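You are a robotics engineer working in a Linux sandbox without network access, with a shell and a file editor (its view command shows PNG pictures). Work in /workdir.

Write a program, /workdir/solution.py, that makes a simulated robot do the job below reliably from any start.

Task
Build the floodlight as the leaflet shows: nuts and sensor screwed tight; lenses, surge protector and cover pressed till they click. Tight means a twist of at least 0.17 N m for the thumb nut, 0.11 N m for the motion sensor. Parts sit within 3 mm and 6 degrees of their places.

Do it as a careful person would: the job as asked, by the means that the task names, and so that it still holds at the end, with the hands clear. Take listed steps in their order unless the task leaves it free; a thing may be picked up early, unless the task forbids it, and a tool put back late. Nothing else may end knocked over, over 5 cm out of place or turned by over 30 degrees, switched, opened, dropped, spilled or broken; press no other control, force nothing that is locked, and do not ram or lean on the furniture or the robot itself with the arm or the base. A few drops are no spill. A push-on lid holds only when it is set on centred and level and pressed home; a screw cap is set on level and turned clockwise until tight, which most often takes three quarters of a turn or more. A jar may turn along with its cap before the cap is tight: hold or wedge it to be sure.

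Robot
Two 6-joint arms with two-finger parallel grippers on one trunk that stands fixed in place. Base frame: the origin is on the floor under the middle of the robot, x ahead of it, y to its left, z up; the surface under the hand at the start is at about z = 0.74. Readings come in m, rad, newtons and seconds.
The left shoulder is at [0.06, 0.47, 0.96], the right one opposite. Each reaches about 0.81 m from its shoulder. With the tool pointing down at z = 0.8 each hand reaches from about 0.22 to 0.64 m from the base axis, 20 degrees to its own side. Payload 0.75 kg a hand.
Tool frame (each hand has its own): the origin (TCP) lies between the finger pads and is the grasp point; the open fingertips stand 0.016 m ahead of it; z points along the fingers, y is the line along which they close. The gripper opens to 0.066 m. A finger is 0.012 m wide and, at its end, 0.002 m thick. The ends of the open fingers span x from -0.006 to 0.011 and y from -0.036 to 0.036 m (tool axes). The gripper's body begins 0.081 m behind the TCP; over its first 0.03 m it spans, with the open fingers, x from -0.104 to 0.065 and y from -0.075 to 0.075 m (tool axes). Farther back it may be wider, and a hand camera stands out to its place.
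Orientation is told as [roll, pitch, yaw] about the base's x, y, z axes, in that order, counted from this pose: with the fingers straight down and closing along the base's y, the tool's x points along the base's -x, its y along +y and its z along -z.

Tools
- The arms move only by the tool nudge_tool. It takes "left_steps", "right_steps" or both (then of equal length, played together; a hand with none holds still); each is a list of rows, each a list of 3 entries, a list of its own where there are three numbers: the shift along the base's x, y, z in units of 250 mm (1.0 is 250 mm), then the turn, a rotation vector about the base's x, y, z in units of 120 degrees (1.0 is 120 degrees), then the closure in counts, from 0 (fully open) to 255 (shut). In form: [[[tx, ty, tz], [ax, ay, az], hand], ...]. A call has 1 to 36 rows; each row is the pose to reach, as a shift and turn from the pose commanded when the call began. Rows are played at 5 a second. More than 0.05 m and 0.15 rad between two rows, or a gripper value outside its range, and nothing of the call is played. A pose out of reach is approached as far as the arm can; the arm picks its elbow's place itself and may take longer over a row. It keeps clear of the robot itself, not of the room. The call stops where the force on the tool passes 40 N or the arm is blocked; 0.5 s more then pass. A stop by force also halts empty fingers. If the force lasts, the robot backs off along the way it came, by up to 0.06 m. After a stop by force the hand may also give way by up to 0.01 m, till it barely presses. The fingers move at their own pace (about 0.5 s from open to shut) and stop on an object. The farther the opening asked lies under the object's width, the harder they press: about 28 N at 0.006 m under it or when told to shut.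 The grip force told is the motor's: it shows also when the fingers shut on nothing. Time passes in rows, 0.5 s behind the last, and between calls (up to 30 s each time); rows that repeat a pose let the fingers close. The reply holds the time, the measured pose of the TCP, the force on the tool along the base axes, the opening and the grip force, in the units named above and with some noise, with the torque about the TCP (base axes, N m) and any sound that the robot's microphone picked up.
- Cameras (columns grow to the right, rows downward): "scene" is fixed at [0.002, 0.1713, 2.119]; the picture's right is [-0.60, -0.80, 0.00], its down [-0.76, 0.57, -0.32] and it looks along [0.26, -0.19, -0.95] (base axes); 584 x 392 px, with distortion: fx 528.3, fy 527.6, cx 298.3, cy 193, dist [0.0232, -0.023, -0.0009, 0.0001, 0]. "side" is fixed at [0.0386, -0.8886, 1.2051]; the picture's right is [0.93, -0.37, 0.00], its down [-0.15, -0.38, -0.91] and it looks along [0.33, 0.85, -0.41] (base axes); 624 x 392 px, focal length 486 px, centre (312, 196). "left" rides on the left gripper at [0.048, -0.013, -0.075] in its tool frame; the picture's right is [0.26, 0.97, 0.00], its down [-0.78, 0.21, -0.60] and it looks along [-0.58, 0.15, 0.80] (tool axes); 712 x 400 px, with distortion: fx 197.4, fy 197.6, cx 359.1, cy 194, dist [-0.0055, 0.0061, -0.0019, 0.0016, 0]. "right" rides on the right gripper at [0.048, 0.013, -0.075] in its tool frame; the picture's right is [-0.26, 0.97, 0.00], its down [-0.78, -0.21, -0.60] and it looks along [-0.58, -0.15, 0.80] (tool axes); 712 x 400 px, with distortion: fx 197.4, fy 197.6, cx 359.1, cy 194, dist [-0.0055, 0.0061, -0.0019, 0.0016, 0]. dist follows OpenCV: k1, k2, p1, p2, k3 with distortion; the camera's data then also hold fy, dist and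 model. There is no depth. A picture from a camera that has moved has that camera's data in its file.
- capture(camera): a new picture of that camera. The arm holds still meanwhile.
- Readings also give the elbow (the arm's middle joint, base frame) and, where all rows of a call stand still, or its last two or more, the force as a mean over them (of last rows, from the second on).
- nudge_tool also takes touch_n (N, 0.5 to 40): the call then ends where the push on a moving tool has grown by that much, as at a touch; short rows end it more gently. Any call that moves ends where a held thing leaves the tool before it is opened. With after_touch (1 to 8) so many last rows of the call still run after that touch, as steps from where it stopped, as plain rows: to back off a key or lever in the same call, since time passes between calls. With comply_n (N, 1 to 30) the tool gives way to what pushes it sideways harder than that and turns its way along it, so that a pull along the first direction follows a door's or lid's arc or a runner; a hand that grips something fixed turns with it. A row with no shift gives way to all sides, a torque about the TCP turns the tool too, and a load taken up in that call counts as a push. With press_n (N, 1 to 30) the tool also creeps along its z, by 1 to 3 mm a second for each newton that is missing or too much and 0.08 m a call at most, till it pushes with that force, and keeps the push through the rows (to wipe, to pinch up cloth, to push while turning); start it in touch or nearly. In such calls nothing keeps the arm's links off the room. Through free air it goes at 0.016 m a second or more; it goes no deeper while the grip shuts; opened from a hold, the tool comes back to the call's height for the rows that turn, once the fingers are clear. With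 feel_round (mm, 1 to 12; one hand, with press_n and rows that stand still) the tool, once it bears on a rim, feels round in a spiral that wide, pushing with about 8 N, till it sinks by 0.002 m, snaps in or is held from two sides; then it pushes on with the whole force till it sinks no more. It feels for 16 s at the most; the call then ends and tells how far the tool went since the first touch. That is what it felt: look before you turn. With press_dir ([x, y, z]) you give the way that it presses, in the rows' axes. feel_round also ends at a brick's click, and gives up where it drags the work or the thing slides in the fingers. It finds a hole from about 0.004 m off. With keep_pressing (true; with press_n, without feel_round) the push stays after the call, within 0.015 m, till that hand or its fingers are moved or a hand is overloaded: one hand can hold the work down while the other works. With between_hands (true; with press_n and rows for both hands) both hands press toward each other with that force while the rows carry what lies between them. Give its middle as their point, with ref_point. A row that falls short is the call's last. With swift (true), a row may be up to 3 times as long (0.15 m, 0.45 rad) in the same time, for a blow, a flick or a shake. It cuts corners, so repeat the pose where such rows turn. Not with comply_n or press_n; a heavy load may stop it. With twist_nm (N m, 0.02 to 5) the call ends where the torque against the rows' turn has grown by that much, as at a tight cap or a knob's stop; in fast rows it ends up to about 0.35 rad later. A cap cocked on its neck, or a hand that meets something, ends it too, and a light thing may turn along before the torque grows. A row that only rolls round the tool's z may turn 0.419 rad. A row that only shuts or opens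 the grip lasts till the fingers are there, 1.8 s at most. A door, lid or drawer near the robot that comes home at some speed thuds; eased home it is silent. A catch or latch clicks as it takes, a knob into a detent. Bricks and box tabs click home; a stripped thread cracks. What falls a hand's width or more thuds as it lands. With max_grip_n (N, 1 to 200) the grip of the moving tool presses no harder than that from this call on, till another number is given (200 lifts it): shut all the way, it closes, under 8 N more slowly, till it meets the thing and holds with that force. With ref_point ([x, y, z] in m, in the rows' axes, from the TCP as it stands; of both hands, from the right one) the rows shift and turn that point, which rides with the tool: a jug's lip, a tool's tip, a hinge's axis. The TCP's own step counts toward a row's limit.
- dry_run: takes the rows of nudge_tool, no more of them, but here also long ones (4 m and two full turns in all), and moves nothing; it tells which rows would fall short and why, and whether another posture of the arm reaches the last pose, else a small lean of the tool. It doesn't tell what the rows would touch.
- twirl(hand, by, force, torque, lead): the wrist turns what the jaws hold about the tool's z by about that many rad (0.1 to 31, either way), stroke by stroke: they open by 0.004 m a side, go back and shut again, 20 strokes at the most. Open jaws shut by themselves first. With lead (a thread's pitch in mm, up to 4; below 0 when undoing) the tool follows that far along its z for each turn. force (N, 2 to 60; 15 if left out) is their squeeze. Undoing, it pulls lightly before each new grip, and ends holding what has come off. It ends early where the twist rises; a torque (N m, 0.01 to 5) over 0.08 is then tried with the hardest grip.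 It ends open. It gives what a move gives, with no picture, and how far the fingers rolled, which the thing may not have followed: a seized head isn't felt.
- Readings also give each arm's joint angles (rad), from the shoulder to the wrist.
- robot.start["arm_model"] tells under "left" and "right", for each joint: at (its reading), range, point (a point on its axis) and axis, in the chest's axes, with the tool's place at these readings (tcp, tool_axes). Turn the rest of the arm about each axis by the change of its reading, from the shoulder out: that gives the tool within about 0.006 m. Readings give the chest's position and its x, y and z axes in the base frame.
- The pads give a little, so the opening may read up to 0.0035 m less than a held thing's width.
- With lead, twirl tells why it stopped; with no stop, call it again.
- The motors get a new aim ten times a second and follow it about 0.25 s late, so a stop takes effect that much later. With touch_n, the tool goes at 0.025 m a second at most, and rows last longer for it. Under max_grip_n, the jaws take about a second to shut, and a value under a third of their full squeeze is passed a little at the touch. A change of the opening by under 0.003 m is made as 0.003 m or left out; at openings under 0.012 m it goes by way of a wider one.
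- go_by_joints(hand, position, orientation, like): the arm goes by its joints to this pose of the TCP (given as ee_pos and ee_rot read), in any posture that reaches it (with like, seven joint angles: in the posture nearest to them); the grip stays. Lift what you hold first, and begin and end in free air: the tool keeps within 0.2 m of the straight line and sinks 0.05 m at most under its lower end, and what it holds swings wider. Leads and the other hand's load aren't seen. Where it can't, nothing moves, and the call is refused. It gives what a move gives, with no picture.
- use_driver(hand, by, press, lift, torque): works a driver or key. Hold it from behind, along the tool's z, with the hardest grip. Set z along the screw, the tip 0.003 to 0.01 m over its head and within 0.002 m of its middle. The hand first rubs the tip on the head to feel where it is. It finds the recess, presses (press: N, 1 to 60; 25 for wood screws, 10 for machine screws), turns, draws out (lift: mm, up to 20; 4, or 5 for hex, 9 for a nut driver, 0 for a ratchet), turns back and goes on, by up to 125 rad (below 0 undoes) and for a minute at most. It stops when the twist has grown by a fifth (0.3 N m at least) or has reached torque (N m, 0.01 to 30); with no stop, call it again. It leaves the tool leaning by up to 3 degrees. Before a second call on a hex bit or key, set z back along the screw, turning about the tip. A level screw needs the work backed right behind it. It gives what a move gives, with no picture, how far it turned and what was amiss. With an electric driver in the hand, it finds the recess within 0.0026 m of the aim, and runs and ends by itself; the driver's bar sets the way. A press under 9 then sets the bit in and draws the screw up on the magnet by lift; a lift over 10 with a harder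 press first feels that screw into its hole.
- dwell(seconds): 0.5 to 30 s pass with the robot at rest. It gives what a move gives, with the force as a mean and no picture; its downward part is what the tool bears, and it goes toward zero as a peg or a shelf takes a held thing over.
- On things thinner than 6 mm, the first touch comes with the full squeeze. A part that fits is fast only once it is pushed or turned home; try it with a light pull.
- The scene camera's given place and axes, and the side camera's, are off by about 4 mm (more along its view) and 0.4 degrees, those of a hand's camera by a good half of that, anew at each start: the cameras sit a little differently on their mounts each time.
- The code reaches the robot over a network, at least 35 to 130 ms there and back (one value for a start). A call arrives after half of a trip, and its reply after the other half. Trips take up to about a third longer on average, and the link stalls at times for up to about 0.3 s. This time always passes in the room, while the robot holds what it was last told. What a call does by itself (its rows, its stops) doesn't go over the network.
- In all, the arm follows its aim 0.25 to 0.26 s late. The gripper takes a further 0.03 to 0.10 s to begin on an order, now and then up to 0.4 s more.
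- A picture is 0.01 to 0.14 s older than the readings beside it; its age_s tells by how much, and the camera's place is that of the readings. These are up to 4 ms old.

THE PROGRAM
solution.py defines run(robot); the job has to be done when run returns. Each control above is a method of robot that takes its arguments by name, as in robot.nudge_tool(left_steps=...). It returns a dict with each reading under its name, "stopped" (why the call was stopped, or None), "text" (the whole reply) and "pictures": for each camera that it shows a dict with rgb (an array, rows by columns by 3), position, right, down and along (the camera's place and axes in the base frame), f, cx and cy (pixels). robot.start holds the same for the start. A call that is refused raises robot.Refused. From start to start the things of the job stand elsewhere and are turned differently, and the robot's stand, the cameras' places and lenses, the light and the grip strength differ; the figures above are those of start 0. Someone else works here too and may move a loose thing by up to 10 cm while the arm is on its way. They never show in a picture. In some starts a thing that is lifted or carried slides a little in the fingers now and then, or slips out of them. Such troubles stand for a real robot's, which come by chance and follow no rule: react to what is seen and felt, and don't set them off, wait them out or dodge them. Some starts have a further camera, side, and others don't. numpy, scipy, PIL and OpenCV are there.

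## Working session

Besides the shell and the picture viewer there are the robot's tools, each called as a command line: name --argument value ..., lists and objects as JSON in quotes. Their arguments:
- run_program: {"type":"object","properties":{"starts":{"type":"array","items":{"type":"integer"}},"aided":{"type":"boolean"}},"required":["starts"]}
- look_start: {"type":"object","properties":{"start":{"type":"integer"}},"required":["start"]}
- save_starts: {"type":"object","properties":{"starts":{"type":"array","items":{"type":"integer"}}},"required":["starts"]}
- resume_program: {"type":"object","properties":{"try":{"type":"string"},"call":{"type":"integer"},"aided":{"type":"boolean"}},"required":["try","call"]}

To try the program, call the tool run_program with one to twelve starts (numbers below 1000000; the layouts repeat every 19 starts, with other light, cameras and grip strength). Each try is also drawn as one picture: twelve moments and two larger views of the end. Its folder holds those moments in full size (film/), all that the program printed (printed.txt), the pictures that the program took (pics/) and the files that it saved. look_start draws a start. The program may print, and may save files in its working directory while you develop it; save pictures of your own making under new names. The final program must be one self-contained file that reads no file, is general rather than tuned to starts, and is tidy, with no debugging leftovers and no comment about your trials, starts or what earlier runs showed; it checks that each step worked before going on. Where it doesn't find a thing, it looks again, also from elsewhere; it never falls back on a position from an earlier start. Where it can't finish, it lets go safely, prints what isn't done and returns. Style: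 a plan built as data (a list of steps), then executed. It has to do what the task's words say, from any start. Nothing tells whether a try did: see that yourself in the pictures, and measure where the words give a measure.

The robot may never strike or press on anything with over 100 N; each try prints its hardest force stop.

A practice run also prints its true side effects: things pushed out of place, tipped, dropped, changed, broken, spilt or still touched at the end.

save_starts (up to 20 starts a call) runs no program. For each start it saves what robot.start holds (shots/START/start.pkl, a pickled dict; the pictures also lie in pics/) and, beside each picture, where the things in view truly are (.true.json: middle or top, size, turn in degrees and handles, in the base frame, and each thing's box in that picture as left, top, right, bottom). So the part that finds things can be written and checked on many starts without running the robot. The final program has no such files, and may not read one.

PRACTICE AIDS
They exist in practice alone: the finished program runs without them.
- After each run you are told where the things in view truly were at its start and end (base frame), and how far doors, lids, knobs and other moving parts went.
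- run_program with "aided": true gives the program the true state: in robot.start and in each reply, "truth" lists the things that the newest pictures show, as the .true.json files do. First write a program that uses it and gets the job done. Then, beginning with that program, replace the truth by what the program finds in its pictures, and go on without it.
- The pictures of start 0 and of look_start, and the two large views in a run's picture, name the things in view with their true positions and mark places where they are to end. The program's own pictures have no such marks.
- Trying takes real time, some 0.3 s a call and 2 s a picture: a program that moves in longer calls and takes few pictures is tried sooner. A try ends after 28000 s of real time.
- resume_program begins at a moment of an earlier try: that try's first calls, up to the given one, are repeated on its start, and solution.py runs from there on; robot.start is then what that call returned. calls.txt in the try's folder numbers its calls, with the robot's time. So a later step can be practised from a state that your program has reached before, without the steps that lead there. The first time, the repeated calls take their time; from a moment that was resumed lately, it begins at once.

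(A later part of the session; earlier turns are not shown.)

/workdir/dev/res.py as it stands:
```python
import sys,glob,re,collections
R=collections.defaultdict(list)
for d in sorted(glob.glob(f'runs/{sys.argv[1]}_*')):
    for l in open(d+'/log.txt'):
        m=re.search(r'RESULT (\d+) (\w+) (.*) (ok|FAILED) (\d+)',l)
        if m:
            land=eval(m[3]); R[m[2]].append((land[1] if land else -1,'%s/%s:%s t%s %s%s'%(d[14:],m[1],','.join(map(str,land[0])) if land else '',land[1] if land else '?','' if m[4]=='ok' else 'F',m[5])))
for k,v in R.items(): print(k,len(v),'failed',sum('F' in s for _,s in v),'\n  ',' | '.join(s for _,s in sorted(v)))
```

run_program --starts '[72,73,74,75,76,77,78,79]' --aided true

```text
start 72: the program ran to its end; ended at 1540 s after 930 calls; force stops 0; side effects: none; picture: runs/030_start72/film.png
truly, at the start (base frame, m): diode board middle [0.395, 0.358, 0.757], turned 4.0 degrees; lens plate middle [0.392, 0.428, 0.759], turned 0.0 degrees; lamp driver middle [0.562, -0.097, 0.751], turned -136.0 degrees; thumb nut middle [0.264, 0.297, 0.746], turned 90.0 degrees; thumb nut middle [0.253, 0.181, 0.746], turned 78.0 degrees; frosted lens middle [0.272, 0.047, 0.749], turned -103.0 degrees; frosted lens middle [0.298, 0.202, 0.749], turned -176.0 degrees; frosted lens middle [0.287, -0.195, 0.749], turned 9.0 degrees; frosted lens middle [0.334, -0.387, 0.749], turned 31.0 degrees; frosted lens middle [0.257, -0.268, 0.749], turned -67.0 degrees; surge protector middle [0.462, -0.154, 0.752], turned 97.0 degrees; gear cover middle [0.458, -0.279, 0.755], turned 71.0 degrees; motion sensor middle [0.4, -0.16, 0.755], turned -131.0 degrees; floodlight body middle [0.422, 0.099, 0.766], turned -90.0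 degrees; leaflet middle [0.741, -0.005, 0.873], turned -97.0 degrees
truly, at the end (base frame, m): diode board middle [0.38, 0.091, 0.774], turned -91.0 degrees; lens plate middle [0.38, 0.091, 0.779], turned -91.0 degrees; lamp driver middle [0.456, 0.159, 0.774], turned -91.0 degrees; thumb nut middle [0.381, 0.18, 0.788], turned 20.0 degrees; thumb nut middle [0.379, 0.004, 0.788], turned 124.0 degrees; frosted lens middle [0.381, 0.121, 0.785], turned -88.0 degrees; frosted lens middle [0.381, 0.151, 0.785], turned 164.0 degrees; frosted lens middle [0.38, 0.061, 0.785], turned -6.0 degrees; frosted lens middle [0.379, 0.031, 0.785], turned 18.0 degrees; frosted lens middle [0.38, 0.091, 0.785], turned -139.0 degrees; surge protector middle [0.455, 0.097, 0.775], turned 179.0 degrees; gear cover middle [0.456, 0.139, 0.778], turned 89.0 degrees; motion sensor middle [0.454, 0.019, 0.786], turned -97.0 degrees
The floodlight is built.
calls 929 clock 1539.8

start 73: the program ran to its end; ended at 1811 s after 1030 calls; force stops 0; side effects: none; picture: runs/030_start73/film.png
truly, at the start (base frame, m): diode board middle [0.392, 0.202, 0.757], turned 0.0 degrees; lens plate middle [0.392, 0.278, 0.759], turned 0.0 degrees; lamp driver middle [0.33, -0.336, 0.751], turned -30.0 degrees; thumb nut middle [0.238, -0.004, 0.746], turned -59.0 degrees; thumb nut middle [0.243, 0.084, 0.746], turned -31.0 degrees; frosted lens middle [0.242, -0.103, 0.749], turned -107.0 degrees; frosted lens middle [0.231, -0.188, 0.749], turned 54.0 degrees; frosted lens middle [0.613, -0.379, 0.749], turned 149.0 degrees; frosted lens middle [0.306, -0.031, 0.749], turned 113.0 degrees; frosted lens middle [0.483, -0.354, 0.749], turned 93.0 degrees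; surge protector middle [0.253, -0.366, 0.752], turned -103.0 degrees; gear cover middle [0.558, -0.275, 0.755], turned -167.0 degrees; motion sensor middle [0.425, -0.276, 0.755], turned -40.0 degrees; floodlight body middle [0.422, -0.051, 0.766], turned -90.0 degrees; leaflet middle [0.761, -0.064, 0.873], turned -87.0 degrees
truly, at the end (base frame, m): diode board middle [0.385, -0.058, 0.774], turned -92.0 degrees; lens plate middle [0.385, -0.058, 0.779], turned -92.0 degrees; lamp driver middle [0.381, -0.208, 0.754], turned -6.0 degrees; thumb nut middle [0.381, -0.146, 0.788], turned 61.0 degrees; thumb nut middle [0.388, 0.029, 0.788], turned -20.0 degrees; frosted lens middle [0.387, 0.002, 0.785], turned 101.0 degrees; frosted lens middle [0.385, -0.058, 0.785], turned -59.0 degrees; frosted lens middle [0.383, -0.088, 0.785], turned 154.0 degrees; frosted lens middle [0.386, -0.028, 0.785], turned 141.0 degrees; frosted lens middle [0.382, -0.118, 0.785], turned -179.0 degrees; surge protector middle [0.279, -0.313, 0.752], turned -37.0 degrees; gear cover middle [0.461, -0.013, 0.778], turned -92.0 degrees; motion sensor middle [0.457, -0.133, 0.786], turned -3.0 degrees; open polybag middle [0.413, 0.91, 0.779]
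FAILED surge protector ([-138, -258, 0], 90)
FAILED lamp driver ([-39, -150, 3], 0)
The floodlight is built.
calls 1030 clock 1810.7

start 74: the program ran to its end; ended at 2016 s after 1143 calls; force stops 0; side effects: none; picture: runs/030_start74/film.png
truly, at the start (base frame, m): diode board middle [0.392, 0.252, 0.757], turned 0.0 degrees; lens plate middle [0.395, 0.32, 0.759], turned -5.0 degrees; lamp driver middle [0.474, -0.37, 0.751], turned -28.0 degrees; thumb nut middle [0.266, 0.179, 0.746], turned 75.0 degrees; thumb nut middle [0.287, -0.225, 0.746], turned -115.0 degrees; frosted lens middle [0.571, -0.189, 0.749], turned 47.0 degrees; frosted lens middle [0.242, 0.05, 0.749], turned -93.0 degrees; frosted lens middle [0.312, -0.04, 0.749], turned 60.0 degrees; frosted lens middle [0.286, -0.346, 0.749], turned 70.0 degrees; frosted lens middle [0.609, -0.239, 0.749], turned -2.0 degrees; surge protector middle [0.241, -0.08, 0.752], turned 53.0 degrees; gear cover middle [0.437, -0.252, 0.755], turned 79.0 degrees; motion sensor middle [0.348, -0.221, 0.755], turned -78.0 degrees; floodlight body middle [0.422, -0.001, 0.766], turned -90.0 degrees; leaflet middle [0.7, 0.056, 0.873], turned -88.0 degrees
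truly, at the end (base frame, m): diode board middle [0.381, -0.01, 0.774], turned -91.0 degrees; lens plate middle [0.381, -0.009, 0.779], turned -91.0 degrees; lamp driver middle [0.457, 0.057, 0.774], turned 89.0 degrees; thumb nut middle [0.383, 0.079, 0.788], turned 152.0 degrees; thumb nut middle [0.38, -0.097, 0.788], turned 147.0 degrees; frosted lens middle [0.381, -0.039, 0.785], turned 62.0 degrees; frosted lens middle [0.382, 0.021, 0.785], turned -126.0 degrees; frosted lens middle [0.381, -0.009, 0.785], turned 84.0 degrees; frosted lens middle [0.382, 0.051, 0.785], turned 127.0 degrees; frosted lens middle [0.38, -0.069, 0.785], turned 73.0 degrees; surge protector middle [0.457, -0.005, 0.775], turned -1.0 degrees; gear cover middle [0.259, -0.058, 0.755], turned 87.0 degrees; motion sensor middle [0.455, -0.083, 0.786], turned -76.0 degrees; open polybag middle [0.413, 0.96, 0.779]
FAILED gear cover ([-163, -47, 0], 0)
The floodlight is built.
calls 1141 clock 2016.0

start 75: the program ran to its end; ended at 1878 s after 1129 calls; force stops 0; side effects: none; picture: runs/030_start75/film.png
truly, at the start (base frame, m): diode board middle [0.392, 0.352, 0.757], turned 0.0 degrees; lens plate middle [0.392, 0.428, 0.759], turned 0.0 degrees; lamp driver middle [0.385, -0.189, 0.751], turned 97.0 degrees; thumb nut middle [0.568, 0.111, 0.746], turned 148.0 degrees; thumb nut middle [0.236, 0.254, 0.746], turned 103.0 degrees; frosted lens middle [0.273, 0.009, 0.749], turned 125.0 degrees; frosted lens middle [0.567, -0.044, 0.749], turned -71.0 degrees; frosted lens middle [0.239, -0.093, 0.749], turned 176.0 degrees; frosted lens middle [0.267, -0.159, 0.749], turned 151.0 degrees; frosted lens middle [0.554, -0.099, 0.749], turned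 -93.0 degrees; surge protector middle [0.419, -0.257, 0.752], turned -115.0 degrees; gear cover middle [0.534, -0.155, 0.755], turned -176.0 degrees; motion sensor middle [0.402, -0.33, 0.755], turned 41.0 degrees; floodlight body middle [0.422, 0.099, 0.766], turned -90.0 degrees
truly, at the end (base frame, m): diode board middle [0.388, 0.089, 0.774], turned -92.0 degrees; lens plate middle [0.387, 0.089, 0.779], turned -92.0 degrees; lamp driver middle [0.465, 0.155, 0.774], turned 88.0 degrees; thumb nut middle [0.384, 0.002, 0.788], turned 83.0 degrees; thumb nut middle [0.391, 0.178, 0.788], turned 126.0 degrees; frosted lens middle [0.39, 0.149, 0.785], turned 149.0 degrees; frosted lens middle [0.388, 0.119, 0.785], turned 135.0 degrees; frosted lens middle [0.386, 0.06, 0.785], turned -112.0 degrees; frosted lens middle [0.385, 0.03, 0.785], turned -175.0 degrees; frosted lens middle [0.387, 0.089, 0.785], turned -108.0 degrees; surge protector middle [0.32, -0.047, 0.755], turned -30.0 degrees; gear cover middle [0.449, -0.199, 0.764], turned -139.0 degrees; motion sensor middle [0.459, 0.015, 0.786], turned 97.0 degrees
FAILED surge protector ([-125, -130, 0], 0)
FAILED gear cover ([-22, -290, 0], 90)
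The floodlight is built.
calls 1129 clock 1878.2

start 76: the program ran to its end; ended at 1697 s after 994 calls; force stops 0; side effects: none; picture: runs/030_start76/film.png
truly, at the start (base frame, m): diode board middle [0.392, 0.252, 0.757], turned 0.0 degrees; lens plate middle [0.392, 0.328, 0.759], turned 0.0 degrees; lamp driver middle [0.348, -0.447, 0.751], turned 45.0 degrees; thumb nut middle [0.241, 0.001, 0.746], turned -111.0 degrees; thumb nut middle [0.553, 0.067, 0.746], turned -136.0 degrees; frosted lens middle [0.288, 0.159, 0.749], turned 27.0 degrees; frosted lens middle [0.382, -0.37, 0.749], turned 159.0 degrees; frosted lens middle [0.254, -0.408, 0.749], turned 67.0 degrees; frosted lens middle [0.257, -0.066, 0.749], turned 4.0 degrees; frosted lens middle [0.431, -0.465, 0.749], turned -112.0 degrees; surge protector middle [0.591, -0.383, 0.752], turned -111.0 degrees; gear cover middle [0.347, -0.283, 0.755], turned 158.0 degrees; motion sensor middle [0.638, -0.2, 0.755], turned 79.0 degrees; floodlight body middle [0.422, -0.001, 0.766], turned -90.0 degrees
truly, at the end (base frame, m): diode board middle [0.385, -0.011, 0.774], turned -90.0 degrees; lens plate middle [0.384, -0.01, 0.779], turned -90.0 degrees; lamp driver middle [0.459, 0.057, 0.774], turned 90.0 degrees; thumb nut middle [0.383, -0.099, 0.788], turned -146.0 degrees; thumb nut middle [0.385, 0.077, 0.788], turned -144.0 degrees; frosted lens middle [0.384, 0.05, 0.785], turned 81.0 degrees; frosted lens middle [0.384, -0.04, 0.785], turned -126.0 degrees; frosted lens middle [0.384, 0.02, 0.785], turned -175.0 degrees; frosted lens middle [0.384, -0.01, 0.785], turned 72.0 degrees; frosted lens middle [0.384, -0.07, 0.785], turned -54.0 degrees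; surge protector middle [0.459, -0.005, 0.775], turned 0.0 degrees; gear cover middle [0.271, -0.065, 0.764], turned -102.0 degrees; motion sensor middle [0.459, -0.083, 0.786], turned 99.0 degrees; open polybag middle [0.412, 0.96, 0.779]
FAILED gear cover ([-150, -56, 0], 90)
The floodlight is built.
calls 994 clock 1697.4

start 77: the program ran to its end; ended at 1846 s after 1064 calls; force stops 0; side effects: flood lens is still touched; picture: runs/030_start77/film.png
truly, at the start (base frame, m): diode board middle [0.392, 0.352, 0.757], turned 0.0 degrees; lens plate middle [0.392, 0.428, 0.759], turned 0.0 degrees; lamp driver middle [0.456, -0.37, 0.751], turned 161.0 degrees; thumb nut middle [0.571, 0.079, 0.746], turned -22.0 degrees; thumb nut middle [0.26, 0.1, 0.746], turned 97.0 degrees; frosted lens middle [0.343, -0.116, 0.749], turned -175.0 degrees; frosted lens middle [0.383, -0.274, 0.749], turned -174.0 degrees; frosted lens middle [0.292, -0.111, 0.749], turned 100.0 degrees; frosted lens middle [0.263, 0.047, 0.749], turned -90.0 degrees; frosted lens middle [0.614, -0.136, 0.749], turned 103.0 degrees; surge protector middle [0.383, -0.381, 0.752], turned -43.0 degrees; gear cover middle [0.476, -0.184, 0.755], turned -113.0 degrees; motion sensor middle [0.234, -0.08, 0.755], turned 114.0 degrees; floodlight body middle [0.422, 0.099, 0.766], turned -90.0 degrees
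truly, at the end (base frame, m): diode board middle [0.371, 0.096, 0.774], turned -93.0 degrees; lens plate middle [0.371, 0.097, 0.779], turned -93.0 degrees; lamp driver middle [0.45, 0.16, 0.774], turned -93.0 degrees; thumb nut middle [0.367, 0.008, 0.788], turned -42.0 degrees; thumb nut middle [0.376, 0.184, 0.788], turned 69.0 degrees; frosted lens middle [0.37, 0.067, 0.785], turned -178.0 degrees; frosted lens middle [0.368, 0.037, 0.785], turned -119.0 degrees; frosted lens middle [0.373, 0.127, 0.785], turned 52.0 degrees; frosted lens middle [0.102, 0.048, 0.149], turned 96.0 degrees; frosted lens middle [0.371, 0.097, 0.785], turned 47.0 degrees; surge protector middle [0.447, 0.098, 0.775], turned -3.0 degrees; gear cover middle [0.449, 0.141, 0.778], turned -93.0 degrees; motion sensor middle [0.443, 0.02, 0.786], turned -150.0 degrees
FAILED lens ([-310, -56, -600], 0)
The floodlight is built.
calls 1064 clock 1845.6

start 78: the program ran to its end; ended at 2008 s after 1246 calls; force stops 0; side effects: none; picture: runs/030_start78/film.png
truly, at the start (base frame, m): diode board middle [0.395, 0.357, 0.757], turned 0.0 degrees; lens plate middle [0.392, 0.428, 0.759], turned 0.0 degrees; lamp driver middle [0.435, -0.123, 0.751], turned -19.0 degrees; thumb nut middle [0.274, -0.042, 0.746], turned -2.0 degrees; thumb nut middle [0.225, -0.084, 0.746], turned -168.0 degrees; frosted lens middle [0.524, -0.135, 0.749], turned 159.0 degrees; frosted lens middle [0.266, 0.074, 0.749], turned -7.0 degrees; frosted lens middle [0.239, 0.133, 0.749], turned -146.0 degrees; frosted lens middle [0.274, -0.153, 0.749], turned -96.0 degrees; frosted lens middle [0.407, -0.189, 0.749], turned -26.0 degrees; surge protector middle [0.383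, -0.298, 0.752], turned 174.0 degrees; gear cover middle [0.608, -0.235, 0.755], turned -95.0 degrees; motion sensor middle [0.35, -0.174, 0.755], turned -38.0 degrees; floodlight body middle [0.422, 0.099, 0.766], turned -90.0 degrees; leaflet middle [0.703, 0.143, 0.873], turned -95.0 degrees
truly, at the end (base frame, m): diode board middle [0.384, 0.089, 0.774], turned -89.0 degrees; lens plate middle [0.384, 0.09, 0.779], turned -89.0 degrees; lamp driver middle [0.459, 0.158, 0.774], turned 90.0 degrees; thumb nut middle [0.384, 0.178, 0.788], turned 93.0 degrees; thumb nut middle [0.385, 0.002, 0.788], turned -62.0 degrees; frosted lens middle [0.385, 0.06, 0.785], turned -156.0 degrees; frosted lens middle [0.384, 0.12, 0.787], turned 33.0 degrees; frosted lens middle [0.353, 0.134, 0.778], turned -87.0 degrees; frosted lens middle [0.384, 0.15, 0.785], turned 140.0 degrees; frosted lens middle [0.385, 0.03, 0.785], turned 29.0 degrees; surge protector middle [0.459, 0.096, 0.775], turned -180.0 degrees; gear cover middle [0.279, -0.027, 0.755], turned -81.0 degrees; motion sensor middle [0.279, 0.008, 0.757], turned -37.0 degrees
FAILED lens ([-202, 32, -4], 90)
FAILED lens ([-37, 32, 33], 26)
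FAILED gear cover ([-137, -127, 0], 180)
FAILED motion sensor ([-73, -266, 0], 0)
The floodlight is built.
calls 1246 clock 2007.8

start 79: the program ran to its end; ended at 2094 s after 1179 calls; force stops 0; side effects: none; picture: runs/030_start79/film.png
truly, at the start (base frame, m): diode board middle [0.392, 0.252, 0.757], turned 0.0 degrees; lens plate middle [0.392, 0.328, 0.759], turned 0.0 degrees; lamp driver middle [0.423, -0.269, 0.751], turned -42.0 degrees; thumb nut middle [0.254, 0.113, 0.746], turned -46.0 degrees; thumb nut middle [0.237, 0.004, 0.746], turned 136.0 degrees; frosted lens middle [0.309, 0.085, 0.749], turned 141.0 degrees; frosted lens middle [0.29, 0.024, 0.749], turned -33.0 degrees; frosted lens middle [0.244, -0.069, 0.749], turned -103.0 degrees; frosted lens middle [0.303, -0.239, 0.749], turned 100.0 degrees; frosted lens middle [0.313, -0.427, 0.749], turned -40.0 degrees; surge protector middle [0.298, -0.366, 0.752], turned 135.0 degrees; gear cover middle [0.602, -0.333, 0.755], turned 70.0 degrees; motion sensor middle [0.619, -0.183, 0.755], turned 61.0 degrees; floodlight body middle [0.422, -0.001, 0.766], turned -90.0 degrees
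truly, at the end (base frame, m): diode board middle [0.382, -0.009, 0.774], turned -89.0 degrees; lens plate middle [0.381, -0.008, 0.779], turned -90.0 degrees; lamp driver middle [0.456, 0.06, 0.774], turned 90.0 degrees; thumb nut middle [0.381, 0.08, 0.788], turned -17.0 degrees; thumb nut middle [0.382, -0.096, 0.788], turned 81.0 degrees; frosted lens middle [0.38, 0.052, 0.785], turned 26.0 degrees; frosted lens middle [0.381, -0.008, 0.785], turned -17.0 degrees; frosted lens middle [0.381, 0.022, 0.785], turned -121.0 degrees; frosted lens middle [0.381, -0.038, 0.785], turned 79.0 degrees; frosted lens middle [0.381, -0.068, 0.785], turned 55.0 degrees; surge protector middle [0.457, -0.002, 0.775], turned -90.0 degrees; gear cover middle [0.456, 0.041, 0.778], turned 91.0 degrees; motion sensor middle [0.457, -0.08, 0.786], turned 180.0 degrees
The floodlight is built.
calls 1178 clock 2093.9
```

```bash
cd /workdir; python3 dev/res.py 030; grep -h TROUBLE runs/030_*/log.txt | sed -e 's/.*TROUBLE//' -e 's/[0-9.-]\+//g' | cut -c1-90 | sort | uniq -c | sort -rn
```

```text
board 8 failed 0 
   73/0:-47,56,33 t0 1 | 77/0:-32,264,16 t0 1 | 78/0:-25,254,16 t0 1 | 79/0:-36,265,16 t0 1 | 72/0:-55,59,13 t11 1 | 76/0:-30,67,24 t16 1 | 74/0:-26,32,23 t18 1 | 75/0:-33,220,0 t22 3
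plate 8 failed 0 
   75/1:-35,33,36 t0 3 | 76/1:-32,338,16 t0 1 | 79/1:-40,341,16 t0 1 | 78/1:-38,0,36 t4 2 | 73/1:-34,224,1 t6 1 | 77/1:-36,226,1 t6 1 | 72/1:-29,156,0 t14 1 | 74/1:-33,149,0 t16 1
nut 16 failed 0 
   72/2:-110,12,0 t0 1 | 72/3:-89,140,3 t0 1 | 73/3:-111,114,0 t0 1 | 75/2:-143,53,0 t0 1 | 75/3:-108,119,0 t0 2 | 76/2:-146,-16,0 t0 1 | 76/3:-136,84,0 t0 1 | 77/2:148,-11,0 t0 1 | 77/3:-159,3,0 t0 1 | 78/2:-182,-165,0 t0 1 | 78/3:-156,-132,0 t0 1 | 79/2:-127,-27,0 t0 1 | 79/3:-106,97,-3 t16 2 | 73/2:-43,-82,36 t44 1 | 74/3:-56,109,18 t60 1 | 74/2:-56,-206,0 t180 2
lens 40 failed 3 
   72/4:-71,-371,0 t0 1 | 72/7:-124,-28,0 t0 1 | 72/8:-120,115,0 t0 1 | 73/4:52,-154,3 t0 1 | 73/5:-37,-31,38 t0 1 | 73/7:-176,204,0 t0 1 | 74/5:147,-183,0 t0 1 | 74/7:-168,61,0 t0 1 | 75/4:-32,-204,0 t0 1 | 75/5:99,-149,3 t0 1 | 75/6:97,-151,3 t0 1 | 75/8:-205,-49,0 t0 1 | 76/4:12,-454,0 t0 1 | 76/6:-125,-49,0 t0 1 | 76/7:-142,66,0 t0 1 | 77/4:-100,-281,0 t0 1 | 77/6:-104,-89,0 t0 3 | 77/7:-103,-90,0 t0 1 | 77/8:-310,-56,-600 t0 F6 | 78/5:-181,-171,0 t0 1 | 79/4:-101,-410,0 t0 1 | 79/8:-167,120,0 t0 1 | 72/5:-103,-156,-3 t17 1 | 78/7:-37,32,33 t26 F6 | 78/4:-36,-60,31 t35 1 | 76/5:-10,-113,16 t51 2 | 76/8:-156,-5,-7 t54 1 | 73/6:-67,-18,20 t76 2 | 78/8:-68,45,23 t79 1 | 72/6:-169,-162,-1 t90 1 | 73/8:-159,102,-5 t90 1 | 78/6:-202,32,-4 t90 F6 | 79/5:-178,-201,-4 t90 4 | 79/6:-148,20,-3 t90 1 | 79/7:-166,-47,-5 t90 1 | 74/4:-147,-118,0 t180 1 | 74/6:-143,64,0 t180 1 | 74/8:-169,132,0 t180 1 | 75/7:-4,-106,23 t180 1 | 77/5:132,-206,0 t180 1
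protector 8 failed 2 
   72/9:-141,-99,0 t0 1 | 74/9:-150,-55,0 t0 1 | 75/9:-125,-130,0 t0 F6 | 76/9:116,-222,0 t0 1 | 77/9:-63,-326,0 t0 1 | 78/9:-131,-104,0 t0 1 | 79/9:-121,-359,0 t0 1 | 73/9:-138,-258,0 t90 F6
driver 8 failed 1 
   73/10:-39,-150,3 t0 F6 | 74/10:46,-361,0 t0 1 | 75/10:-75,-205,0 t0 1 | 76/10:-83,-334,0 t0 1 | 77/10:-143,-103,0 t0 1 | 79/10:-139,2,0 t0 1 | 78/10:-45,-184,0 t3 1 | 72/10:-118,-70,0 t4 1
cover 8 failed 4 
   73/11:133,-183,0 t0 1 | 74/11:-163,-47,0 t0 F6 | 77/11:36,-372,0 t0 1 | 79/11:161,-315,0 t0 1 | 72/11:-82,-212,0 t1 1 | 75/11:-22,-290,0 t90 F6 | 76/11:-150,-56,0 t90 F6 | 78/11:-137,-127,0 t180 F6
sensor 8 failed 1 
   72/12:-158,-192,0 t0 1 | 73/12:10,-191,0 t0 2 | 74/12:-56,-184,0 t0 1 | 75/12:-48,-332,0 t0 1 | 76/12:125,-165,0 t0 1 | 77/12:-149,-161,0 t0 3 | 78/12:-73,-266,0 t0 F6 | 79/12:272,-195,-2 t90 1
     59  the right arm has dropped it
     45  the left arm has dropped it
     12  the lens isn't where it was seen
     11  no hand can take the gear cover to its seat
     10  no hand can take the surge protector to its seat
      5  the motion sensor isn't where it was seen
      5  the gear cover isn't in the fingers
      5  no hand can take the lamp driver to its seat
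      4  the lens sits askew in the fingers
      3  the fingers don't get round the motion sensor
      3  the fingers don't get round the lens
      3  no gear cover is found
      2  the thumb nut sits askew in the fingers
      2  the lens plate isn't in the fingers
      2  the lens hasn't clicked home
      2  the diode board doesn't get to a place from where it can be built in
      1  the thumb nut isn't where it was seen
      1  the lens plate doesn't sit right
      1  the lens doesn't go in
      1  the gear cover isn't where it was seen
```

```bash
cd /workdir && ./lg 030_start73 9 11 " mv | st |open" | head -120
```

```text
 803 1408.8 STEP 9 surge protector
 805 1413.4 fit body 0.62 [-0.5 -0.1 -0. 0. -0. -0. ]
 805 1413.4 SURVEY 4 of 4 [] body [418.9 -58.3 -1.5] []
 805 1413.4 PICK surge protector [248. -364. 740.] tilt 0 right lean 0 yaw -0.00 cost 0.24
 807 1418.0 fit protector/3 0.98 [0.5 -2.9 -0.9 0. 0. -12.5]
 807 1418.0 found 0.98 [245.1 -364.5 739.1] slant 0 true [3.2 -1.1 0.9 0. -103. ]
 807 1418.0 PICK surge protector [245. -365. 739.] tilt 0 right lean 4 yaw -12.45 cost 1.25
 809 1420.6 fit protector/1 0.94 [-0.3 -0.2 -0. 0. 0. -0.4]
 809 1420.6 found 0.94 [245. -364.2 739.1] slant 0 true [3.3 -1.4 0.9 0. -103. ]
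 811 1422.9 fit protector/1 0.95 [-0.6 -0.1 0.5 0.1 -0. -0.2]
 811 1422.9 found 0.95 [245. -363.5 739.6] slant 0 true [3.3 -2.1 0.4 0. -103. ]
 817 1432.5 DROP at row 11 of 21
 818 1433.3 TROUBLE the right arm has dropped it
 823 1441.0 fit body 0.62 [-0.5 -0.1 -0. 0. -0. -0. ]
 823 1441.0 LANDED ([-138, -258, 0], 90)
 823 1441.0 SURVEY 4 of 4 [] body [418.9 -58.3 -1.5] []
 823 1441.0 PICK surge protector [272. -310. 740.] tilt 0 right lean 4 yaw -0.00 cost 1.72
 825 1445.8 fit protector/3 0.79 [2.1 0.2 -1.6 0.1 0. -36.5]
 825 1445.8 found 0.99 [272.5 -312.2 761.3] slant 180 true [1.8 -0.5 2.7 90. -37. ]
 825 1445.8 TROUBLE no hand can take the surge protector to its seat
 830 1467.0 fit body 0.62 [-0.5 -0.1 -0. 0. -0. -0. ]
 830 1467.0 SURVEY 4 of 4 [] body [418.9 -58.3 -1.5] []
 830 1467.0 PICK surge protector [272. -310. 740.] tilt 0 right lean 4 yaw -0.00 cost 4.88
 832 1471.6 fit protector/3 0.77 [2. 0.3 -1.6 0.1 0. -36.4]
 832 1471.6 found 0.99 [272.6 -312.1 761.4] slant 180 true [1.8 -0.5 2.6 90. -37. ]
 832 1471.6 TROUBLE no hand can take the surge protector to its seat
 837 1492.9 fit body 0.62 [-0.5 -0.1 -0. 0. -0. -0. ]
 837 1492.9 SURVEY 4 of 4 [] body [418.9 -58.3 -1.5] []
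 837 1492.9 PICK surge protector [272. -310. 740.] tilt 0 right lean 8 yaw -0.00 cost 4.30
 839 1497.6 fit protector/2 0.73 [2. 0.1 -1.8 0.1 0. -36.4]
 839 1497.6 found 0.90 [272.4 -312. 761.3] slant 180 true [2. -0.6 2.7 90. -37. ]
 839 1497.6 TROUBLE no hand can take the surge protector to its seat
 844 1521.0 fit body 0.62 [-0.5 -0.1 -0. 0. -0. -0. ]
 844 1521.0 SURVEY 4 of 4 BAD [('surge protector', array([180., 72.]))] body [418.9 -58.3 -1.5] []
 844 1521.0 TROUBLE no hand can take the surge protector to its seat
 845 1521.0 fit body 0.63 [-0.5 -0.1 -0. 0. -0. -0. ]
 845 1521.0 SURVEY 4 of 4 BAD [('surge protector', array([180., 70.]))] body [418.9 -58.3 -1.5] []
 845 1521.0 TROUBLE no hand can take the surge protector to its seat
 845 1521.0 DONE surge protector true [-182.7 -259.3 -23. 90. -37. ]
 845 1521.0 RESULT 9 protector ([-138, -258, 0], 90) FAILED 6
 845 1521.0 STEP 10 lamp driver
 846 1521.0 fit body 0.62 [-0.5 -0.1 -0. 0. -0. -0. ]
 846 1521.0 SURVEY 3 of 3 [] body [418.9 -58.3 -1.5] []
 846 1521.0 PICK lamp driver [328. -336. 740.] tilt 0 right lean 22 yaw -42.63 cost 6.53
 848 1532.3 fit driver/1 0.92 [2.8 -2.8 -2.4 0.2 -0.2 12.2]
 848 1532.3 found 0.92 [324. -336.1 737.6] slant 0 true [2.4 0.5 2.4 0. -30. ]
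 848 1532.3 PICK lamp driver [324. -336. 738.] tilt 0 right lean 22 yaw -30.42 cost 5.94
 850 1534.8 fit driver/1 0.92 [-0.3 0.3 0. 0.2 -0. -0.1]
 850 1534.8 found 0.92 [324.4 -335.9 737.6] slant 0 true [2. 0.3 2.4 0. -30. ]
 852 1537.0 fit driver/1 0.86 [0.1 0. 0.2 0.3 -0. 0. ]
 852 1537.0 found 0.86 [324.2 -335.9 737.8] slant 0 true [2.1 0.3 2.2 0. -30. ]
 863 1550.5 DROP at row 11 of 32
 864 1551.4 TROUBLE the right arm has dropped it
 869 1558.7 fit body 0.64 [-0.5 -0. -0. 0. -0. -0. ]
 869 1558.7 LANDED ([-39, -150, 3], 0)
 869 1558.7 SURVEY 3 of 3 [] body [418.9 -58.3 -1.5] []
 869 1558.7 TROUBLE no hand can take the lamp driver to its seat
 870 1558.7 fit body 0.63 [-0.5 -0. -0. 0. -0. -0. ]
 870 1558.7 SURVEY 3 of 3 [] body [418.9 -58.3 -1.5] []
 870 1558.7 TROUBLE no hand can take the lamp driver to its seat
 871 1558.7 fit body 0.63 [-0.5 -0. -0. 0. -0. -0. ]
 871 1558.7 SURVEY 3 of 3 [] body [418.9 -58.3 -1.5] []
 871 1558.7 TROUBLE no hand can take the lamp driver to its seat
 872 1558.7 fit body 0.63 [-0.5 -0. -0. 0. -0. -0. ]
 874 1574.2 SURVEY 3 of 3 BAD [('lamp driver', array([170., 548.]))] body [418.9 -58.3 -1.5] []
 874 1574.2 TROUBLE no hand can take the lamp driver to its seat
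 876 1577.1 fit body 0.63 [-0.5 -0. -0. 0. -0. -0. ]
 878 1584.7 SURVEY 3 of 3 BAD [('lamp driver', array([170., 548.]))] body [418.9 -58.3 -1.5] []
 878 1584.7 TROUBLE no hand can take the lamp driver to its seat
 878 1584.7 DONE lamp driver true [-82.3 -216.3 -20. 0. -6. ]
 878 1584.7 RESULT 10 driver ([-39, -150, 3], 0) FAILED 6
```

```bash
cd /workdir && ./lg 030_start74 11 12 " mv | st |open|fit body" | head -70; ./lg 030_start75 9 10 " mv | st |open|fit body" | head -70
```

```text
 982 1767.2 STEP 11 gear cover
 984 1772.2 SURVEY 2 of 2 [] body [429.2 -6.4 0.9] []
 984 1772.2 PICK gear cover [448. -252. 740.] tilt 0 right lean 0 yaw 82.50 cost 1.11
 986 1778.4 fit cover/0 0.99 [-0.2 3.6 -0.2 0.1 0. -3.1]
 986 1778.4 found 0.99 [448.3 -248.5 739.8] slant 0 true [-3. -1. 0.2 0. 79. ]
 988 1780.1 fit cover/0 0.95 [-0.2 0.3 -0.5 0.2 0.2 -0. ]
 988 1780.1 found 0.95 [448.2 -248.3 739.3] slant 0 true [-2.9 -1.2 0.7 0. 79. ]
 992 1784.8 PUT [276. 0. 740.] tilt 0
 994 1790.7 DROP at row 17 of 24
 995 1791.5 TROUBLE the right arm has dropped it
1000 1799.8 LANDED ([-163, -47, 0], 0)
1000 1799.8 SURVEY 2 of 2 [] body [429.2 -6.4 0.9] []
1000 1799.8 TROUBLE no hand can take the gear cover to its seat
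1001 1799.8 SURVEY 2 of 2 [] body [429.2 -6.4 0.9] []
1001 1799.8 TROUBLE no hand can take the gear cover to its seat
1002 1799.8 SURVEY 2 of 2 [] body [429.2 -6.4 0.9] []
1002 1799.8 TROUBLE no hand can take the gear cover to its seat
1020 1833.6 TROUBLE no gear cover is found
1039 1863.6 TROUBLE no gear cover is found
1039 1863.6 DONE gear cover true [-199.1 -98.2 -23. 0. 87. ]
1039 1863.6 RESULT 11 cover ([-163, -47, 0], 0) FAILED 6
 841 1337.8 STEP 9 surge protector
 843 1342.4 SURVEY 4 of 4 [] body [427.5 86.9 -2.3] []
 843 1342.4 PICK surge protector [420. -258. 740.] tilt 0 right lean 0 yaw -0.00 cost 0.74
 845 1348.6 fit protector/3 0.99 [-0. 3.4 0.1 0. -0. -25.4]
 845 1348.6 found 0.99 [423.4 -258. 740.1] slant 0 true [-1.5 -0.5 -0.1 0. -115. ]
 845 1348.6 PICK surge protector [423. -258. 740.] tilt 0 right lean 0 yaw 64.59 cost 0.58
 847 1353.8 fit protector/2 0.99 [-0.6 -0.4 0.1 -0.1 0. -0.7]
 847 1353.8 found 0.99 [422.7 -258. 740.2] slant 0 true [-0.8 -0.5 -0.2 0. -115. ]
 849 1356.0 fit protector/2 0.98 [0.4 0.4 -0.9 -0.3 0.1 0.3]
 849 1356.0 found 0.98 [423.3 -257.7 739.3] slant 0 true [-1.4 -0.8 0.7 0. -115. ]
 853 1360.7 PUT [276. 0. 740.] tilt 0
 855 1367.1 DROP at row 20 of 25
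 856 1367.9 TROUBLE the right arm has dropped it
 861 1375.8 LANDED ([-125, -130, 0], 0)
 861 1375.8 SURVEY 4 of 4 [] body [427.5 86.9 -2.3] []
 861 1375.8 PICK surge protector [296. -38. 740.] tilt 0 left lean 0 yaw 270.00 cost 1.82
 863 1382.3 fit protector/2 0.88 [0. 0. -1.4 -0. 0. -42. ]
 863 1382.3 found 1.00 [295.8 -38.9 761.5] slant 180 true [1.2 0.4 -21.5 0. -131. ]
 863 1382.3 TROUBLE no hand can take the surge protector to its seat
 868 1407.5 SURVEY 4 of 4 [] body [427.5 86.9 -2.3] []
 868 1407.5 PICK surge protector [296. -38. 740.] tilt 0 left lean 8 yaw 270.00 cost 4.26
 870 1413.7 fit protector/3 0.88 [-0.5 0.7 -1.4 0.1 0.1 48.2]
 870 1413.7 found 1.00 [296.1 -38.6 761. ] slant 180 true [0.8 0.1 -21. 0. -131. ]
 870 1413.7 TROUBLE no hand can take the surge protector to its seat
 875 1436.9 SURVEY 4 of 4 [] body [427.5 86.9 -2.3] []
 875 1436.9 PICK surge protector [296. -38. 740.] tilt 0 left lean 0 yaw 270.00 cost 2.27
 877 1443.2 fit protector/3 0.85 [-0.3 1. -1.4 0. 0. 48. ]
 877 1443.2 found 0.94 [296. -38.8 761.5] slant 180 true [0.9 0.3 -21.5 0. -131. ]
 877 1443.2 TROUBLE no hand can take the surge protector to its seat
 882 1466.0 SURVEY 4 of 4 BAD [('surge protector', array([182., -70.]))] body [427.5 86.9 -2.3] []
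 882 1466.0 TROUBLE no hand can take the surge protector to its seat
 883 1466.0 SURVEY 4 of 4 BAD [('surge protector', array([184., -70.]))] body [427.5 86.9 -2.3] []
 883 1466.0 TROUBLE no hand can take the surge protector to its seat
 883 1466.0 DONE surge protector true [-168.7 -129.8 -23. 0. -131. ]
 883 1466.0 RESULT 9 protector ([-125, -130, 0], 0) FAILED 6
```

```bash
cd /workdir && ./lg 030_start75 11 12 " mv | st |open|fit body" | head -40; ./lg 030_start76 11 12 " mv | st |fit body" | head -60; cat dev/mp.py
```

```text
 936 1552.3 STEP 11 gear cover
 938 1557.4 SURVEY 2 of 2 [] body [427.1 86.3 -2.4] []
 938 1557.4 PICK gear cover [536. -160. 740.] tilt 0 right lean 0 yaw -0.00 cost 1.89
 940 1562.8 fit cover/0 1.00 [-3.3 1.9 0.8 0.1 0.1 2.8]
 940 1562.8 found 1.00 [537.9 -156.7 740.8] slant 0 true [-0.9 -0.8 -0.8 0. -177. ]
 942 1564.5 fit cover/0 0.98 [-0.3 0.2 0.1 0.3 0.5 -0. ]
 942 1564.5 found 0.98 [537.9 -156.6 741. ] slant 0 true [-0.9 -0.8 -1. 0. -177. ]
 948 1571.3 PUT [276. 0. 740.] tilt 0
 950 1578.5 DROP at row 22 of 24
 951 1579.3 TROUBLE the right arm has dropped it
 951 1579.3 PUT [384. -192. 740.] tilt 0
 952 1584.1 TROUBLE the gear cover isn't in the fingers
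 957 1591.0 LANDED ([-22, -290, 0], 90)
 957 1591.0 SURVEY 2 of 2 [] body [427.1 86.3 -2.4] []
 957 1591.0 PICK gear cover [388. -208. 740.] tilt 0 right lean 8 yaw 45.00 cost 2.30
 959 1596.8 fit cover/0 0.29 [-4.9 10.2 0.2 -0. -0. 0.6]
 959 1596.8 found 0.84 [382.4 -192.1 764.1] slant 90 true [-0.2 0.1 -0.1 90. -134. ]
 959 1596.8 PICK gear cover [382. -192. 764.] tilt 90 right lean 7 yaw 45.57 cost 3.08
 961 1603.3 fit cover/0 0.92 [0.3 0.1 -0.2 -0. -0. -0.1]
 961 1603.3 found 0.92 [382.4 -191.8 763.8] slant 90 true [-0.2 -0.2 0.2 90. -134. ]
 963 1607.8 fit cover/0 0.99 [-0.3 -0.3 0.2 0.1 -0. -0.1]
 963 1607.8 found 0.99 [382.3 -192.1 764.2] slant 90 true [-0.1 0.1 -0.2 90. -134. ]
 967 1612.9 TROUBLE the gear cover isn't in the fingers
 972 1620.2 SURVEY 2 of 2 [] body [427.1 86.3 -2.4] []
 972 1620.2 PICK gear cover [400. -216. 740.] tilt 0 right lean 0 yaw 45.00 cost 2.41
 974 1625.9 fit cover/0 0.29 [8.6 6.2 -0.1 -0. -0. 0.6]
 974 1625.9 found 0.98 [392.9 -201.8 763.7] slant 90 true [-0.7 -0.2 0.3 90. -134. ]
 974 1625.9 PICK gear cover [393. -202. 764.] tilt 90 right lean 8 yaw 45.56 cost 4.72
 976 1632.3 fit cover/0 0.89 [-0.3 0.1 -0.3 0. 0. -0. ]
 976 1632.3 found 0.89 [392.8 -201.5 763.9] slant 90 true [-0.6 -0.4 0.1 90. -134. ]
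 978 1636.7 fit cover/0 0.99 [-0.1 -0.2 0.2 0. -0. -0. ]
 978 1636.7 found 0.99 [392.8 -201.8 764. ] slant 90 true [-0.6 -0.1 -0. 90. -134. ]
 988 1646.2 TROUBLE the gear cover isn't in the fingers
 993 1653.4 SURVEY 2 of 2 [] body [427.1 86.3 -2.4] []
 993 1653.4 PICK gear cover [408. -228. 740.] tilt 0 right lean 0 yaw 45.00 cost 5.99
 995 1659.1 fit cover/0 0.33 [-6.8 9.7 -0.1 0.1 0. 1.2]
 995 1659.1 found 0.96 [402.3 -210.4 763.5] slant 90 true [-1.2 -0.7 0.5 90. -133. ]
 995 1659.1 PICK gear cover [402. -210. 764.] tilt 90 right lean 8 yaw 46.25 cost 2.58
 997 1665.8 fit cover/0 0.87 [-0.3 -0.4 0.2 0. -0. -0.1]
 997 1665.8 found 0.87 [402.2 -210.9 763.8] slant 90 true [-1.1 -0.2 0.2 90. -133. ]
 814 1378.1 STEP 11 gear cover
 816 1383.2 SURVEY 2 of 2 [] body [417.3 -11.5 -0.2] []
 816 1383.2 PICK gear cover [344. -284. 740.] tilt 0 right lean 0 yaw -22.50 cost 1.05
 818 1388.5 fit cover/0 0.96 [-2.1 0.1 -0.5 0.1 0. -0.2]
 818 1388.5 found 0.96 [344.9 -282.1 739.5] slant 0 true [-1.2 -0.5 0.5 0. 158. ]
 820 1390.2 fit cover/0 0.96 [-0.2 -0.2 0.3 0.2 0.5 0. ]
 820 1390.2 found 0.96 [344.6 -282. 739.7] slant 0 true [-0.9 -0.6 0.3 0. 158. ]
 827 1397.2 open (0,) 46.80 32.90
 827 1397.2 PUT [276. 0. 740.] tilt 0
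 829 1404.9 DROP at row 24 of 34
 830 1405.8 TROUBLE the right arm has dropped it
 832 1407.8 open (8.0,) 8.00 0.00
 835 1413.5 LANDED ([-150, -56, 0], 90)
 835 1413.5 SURVEY 2 of 2 [] body [417.3 -11.5 -0.2] []
 835 1413.5 PICK gear cover [268. -68. 740.] tilt 0 left lean 8 yaw 247.50 cost 4.06
 837 1420.8 fit cover/0 0.53 [-4.4 4.8 -55.2 0.1 11.3 9.8]
 837 1420.8 found 0.83 [281.4 -69.1 763.4] slant 90 true [-0.1 -0.8 0.6 90. -102. ]
 837 1420.8 TROUBLE no hand can take the gear cover to its seat
 839 1431.6 SURVEY 2 of 2 [] body [417.3 -11.5 -0.2] []
 839 1431.6 PICK gear cover [268. -68. 740.] tilt 0 left lean 4 yaw 247.50 cost 4.11
 841 1439.0 fit cover/0 0.07 [1.5 -0.9 -0.6 0. -0. 1.5]
 841 1439.0 found 0.93 [281.5 -69.2 763.4] slant 90 true [-0.1 -0.7 0.6 90. -102. ]
 841 1439.0 TROUBLE no hand can take the gear cover to its seat
 843 1449.6 SURVEY 2 of 2 [] body [417.3 -11.5 -0.2] []
 843 1449.6 PICK gear cover [268. -68. 740.] tilt 0 left lean 12 yaw 247.50 cost 4.87
 845 1456.8 fit cover/0 0.51 [2.4 10.8 -57.7 -0.1 -1.5 9.8]
 845 1456.8 found 0.82 [281.5 -69. 763.3] slant 90 true [-0.1 -0.8 0.7 90. -102. ]
 845 1456.8 TROUBLE no hand can take the gear cover to its seat
 864 1493.7 SURVEY 2 of 2 [] body [417.3 -11.5 -0.2] (array([422., -1., 766.]), -90.0, 0)
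 864 1493.7 PICK gear cover [266. -60. 740.] tilt 0 left lean 8 yaw 262.50 cost 4.62
 867 1501.6 fit cover/0 0.29 [2.7 7.5 -0.1 -0. 0. -5.2]
 867 1501.6 found 0.79 [281.4 -69.1 763.8] slant 90 true [-0. -0.8 0.2 90. -102. ]
 867 1501.6 TROUBLE no hand can take the gear cover to its seat
 886 1538.9 TROUBLE no gear cover is found
 886 1538.9 DONE gear cover true [-188.7 -103.4 -14. 90. -102. ]
 886 1538.9 RESULT 11 cover ([-150, -56, 0], 90) FAILED 6
"""mp.py RUN start:call ... [c= s= w=]: crops of hand pictures round the fitted pose"""
import sys; sys.path.insert(0,'/workdir/dev')
from lib import *
o=dict(a.split('=') for a in sys.argv[2:] if '=' in a); c=int(o.get('c',200)); s=float(o.get('s',2)); ims=[]; cache={}
for a in sys.argv[2:]:
    if '=' in a: continue
    st,n=a.split(':'); n=int(n)
    if st not in cache: cache={st:pickle.load(open(f'/workdir/runs/{sys.argv[1]}_start{st}/log.pkl','rb'))}
    L=cache[st]; call=[l for l in L if l['kind']=='call' and l['n']==n][0]; cam,p=list(call['o']['pictures'].items())[0]
    v=View(p); f=[l for l in L if l['kind']=='fit' and l['n']==n][-1]; v.pose=f['cam']
    x,y=v.project(f['pose'][:3,3]+(0,0,8)); H,W=v.rgb.shape[:2]; x=int(np.clip(x-c/2,0,W-c)); y=int(np.clip(y-c/2,0,H-c))
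    im=cv2.resize((255*(v.rgb[y:y+c,x:x+c]/255)**.8).astype(np.uint8)[::-1,::-1,::-1],None,fx=s,fy=s,interpolation=cv2.INTER_CUBIC).copy()
    cv2.putText(im,a,(3,13),0,.45,(0,255,255),1); ims.append(im)
w=int(o.get('w',3)); ims+=[0*ims[0]]*(-len(ims)%w)
cv2.imwrite('/workdir/v/a.png',np.vstack([np.hstack(ims[i:i+w]) for i in range(0,len(ims),w)]))
```

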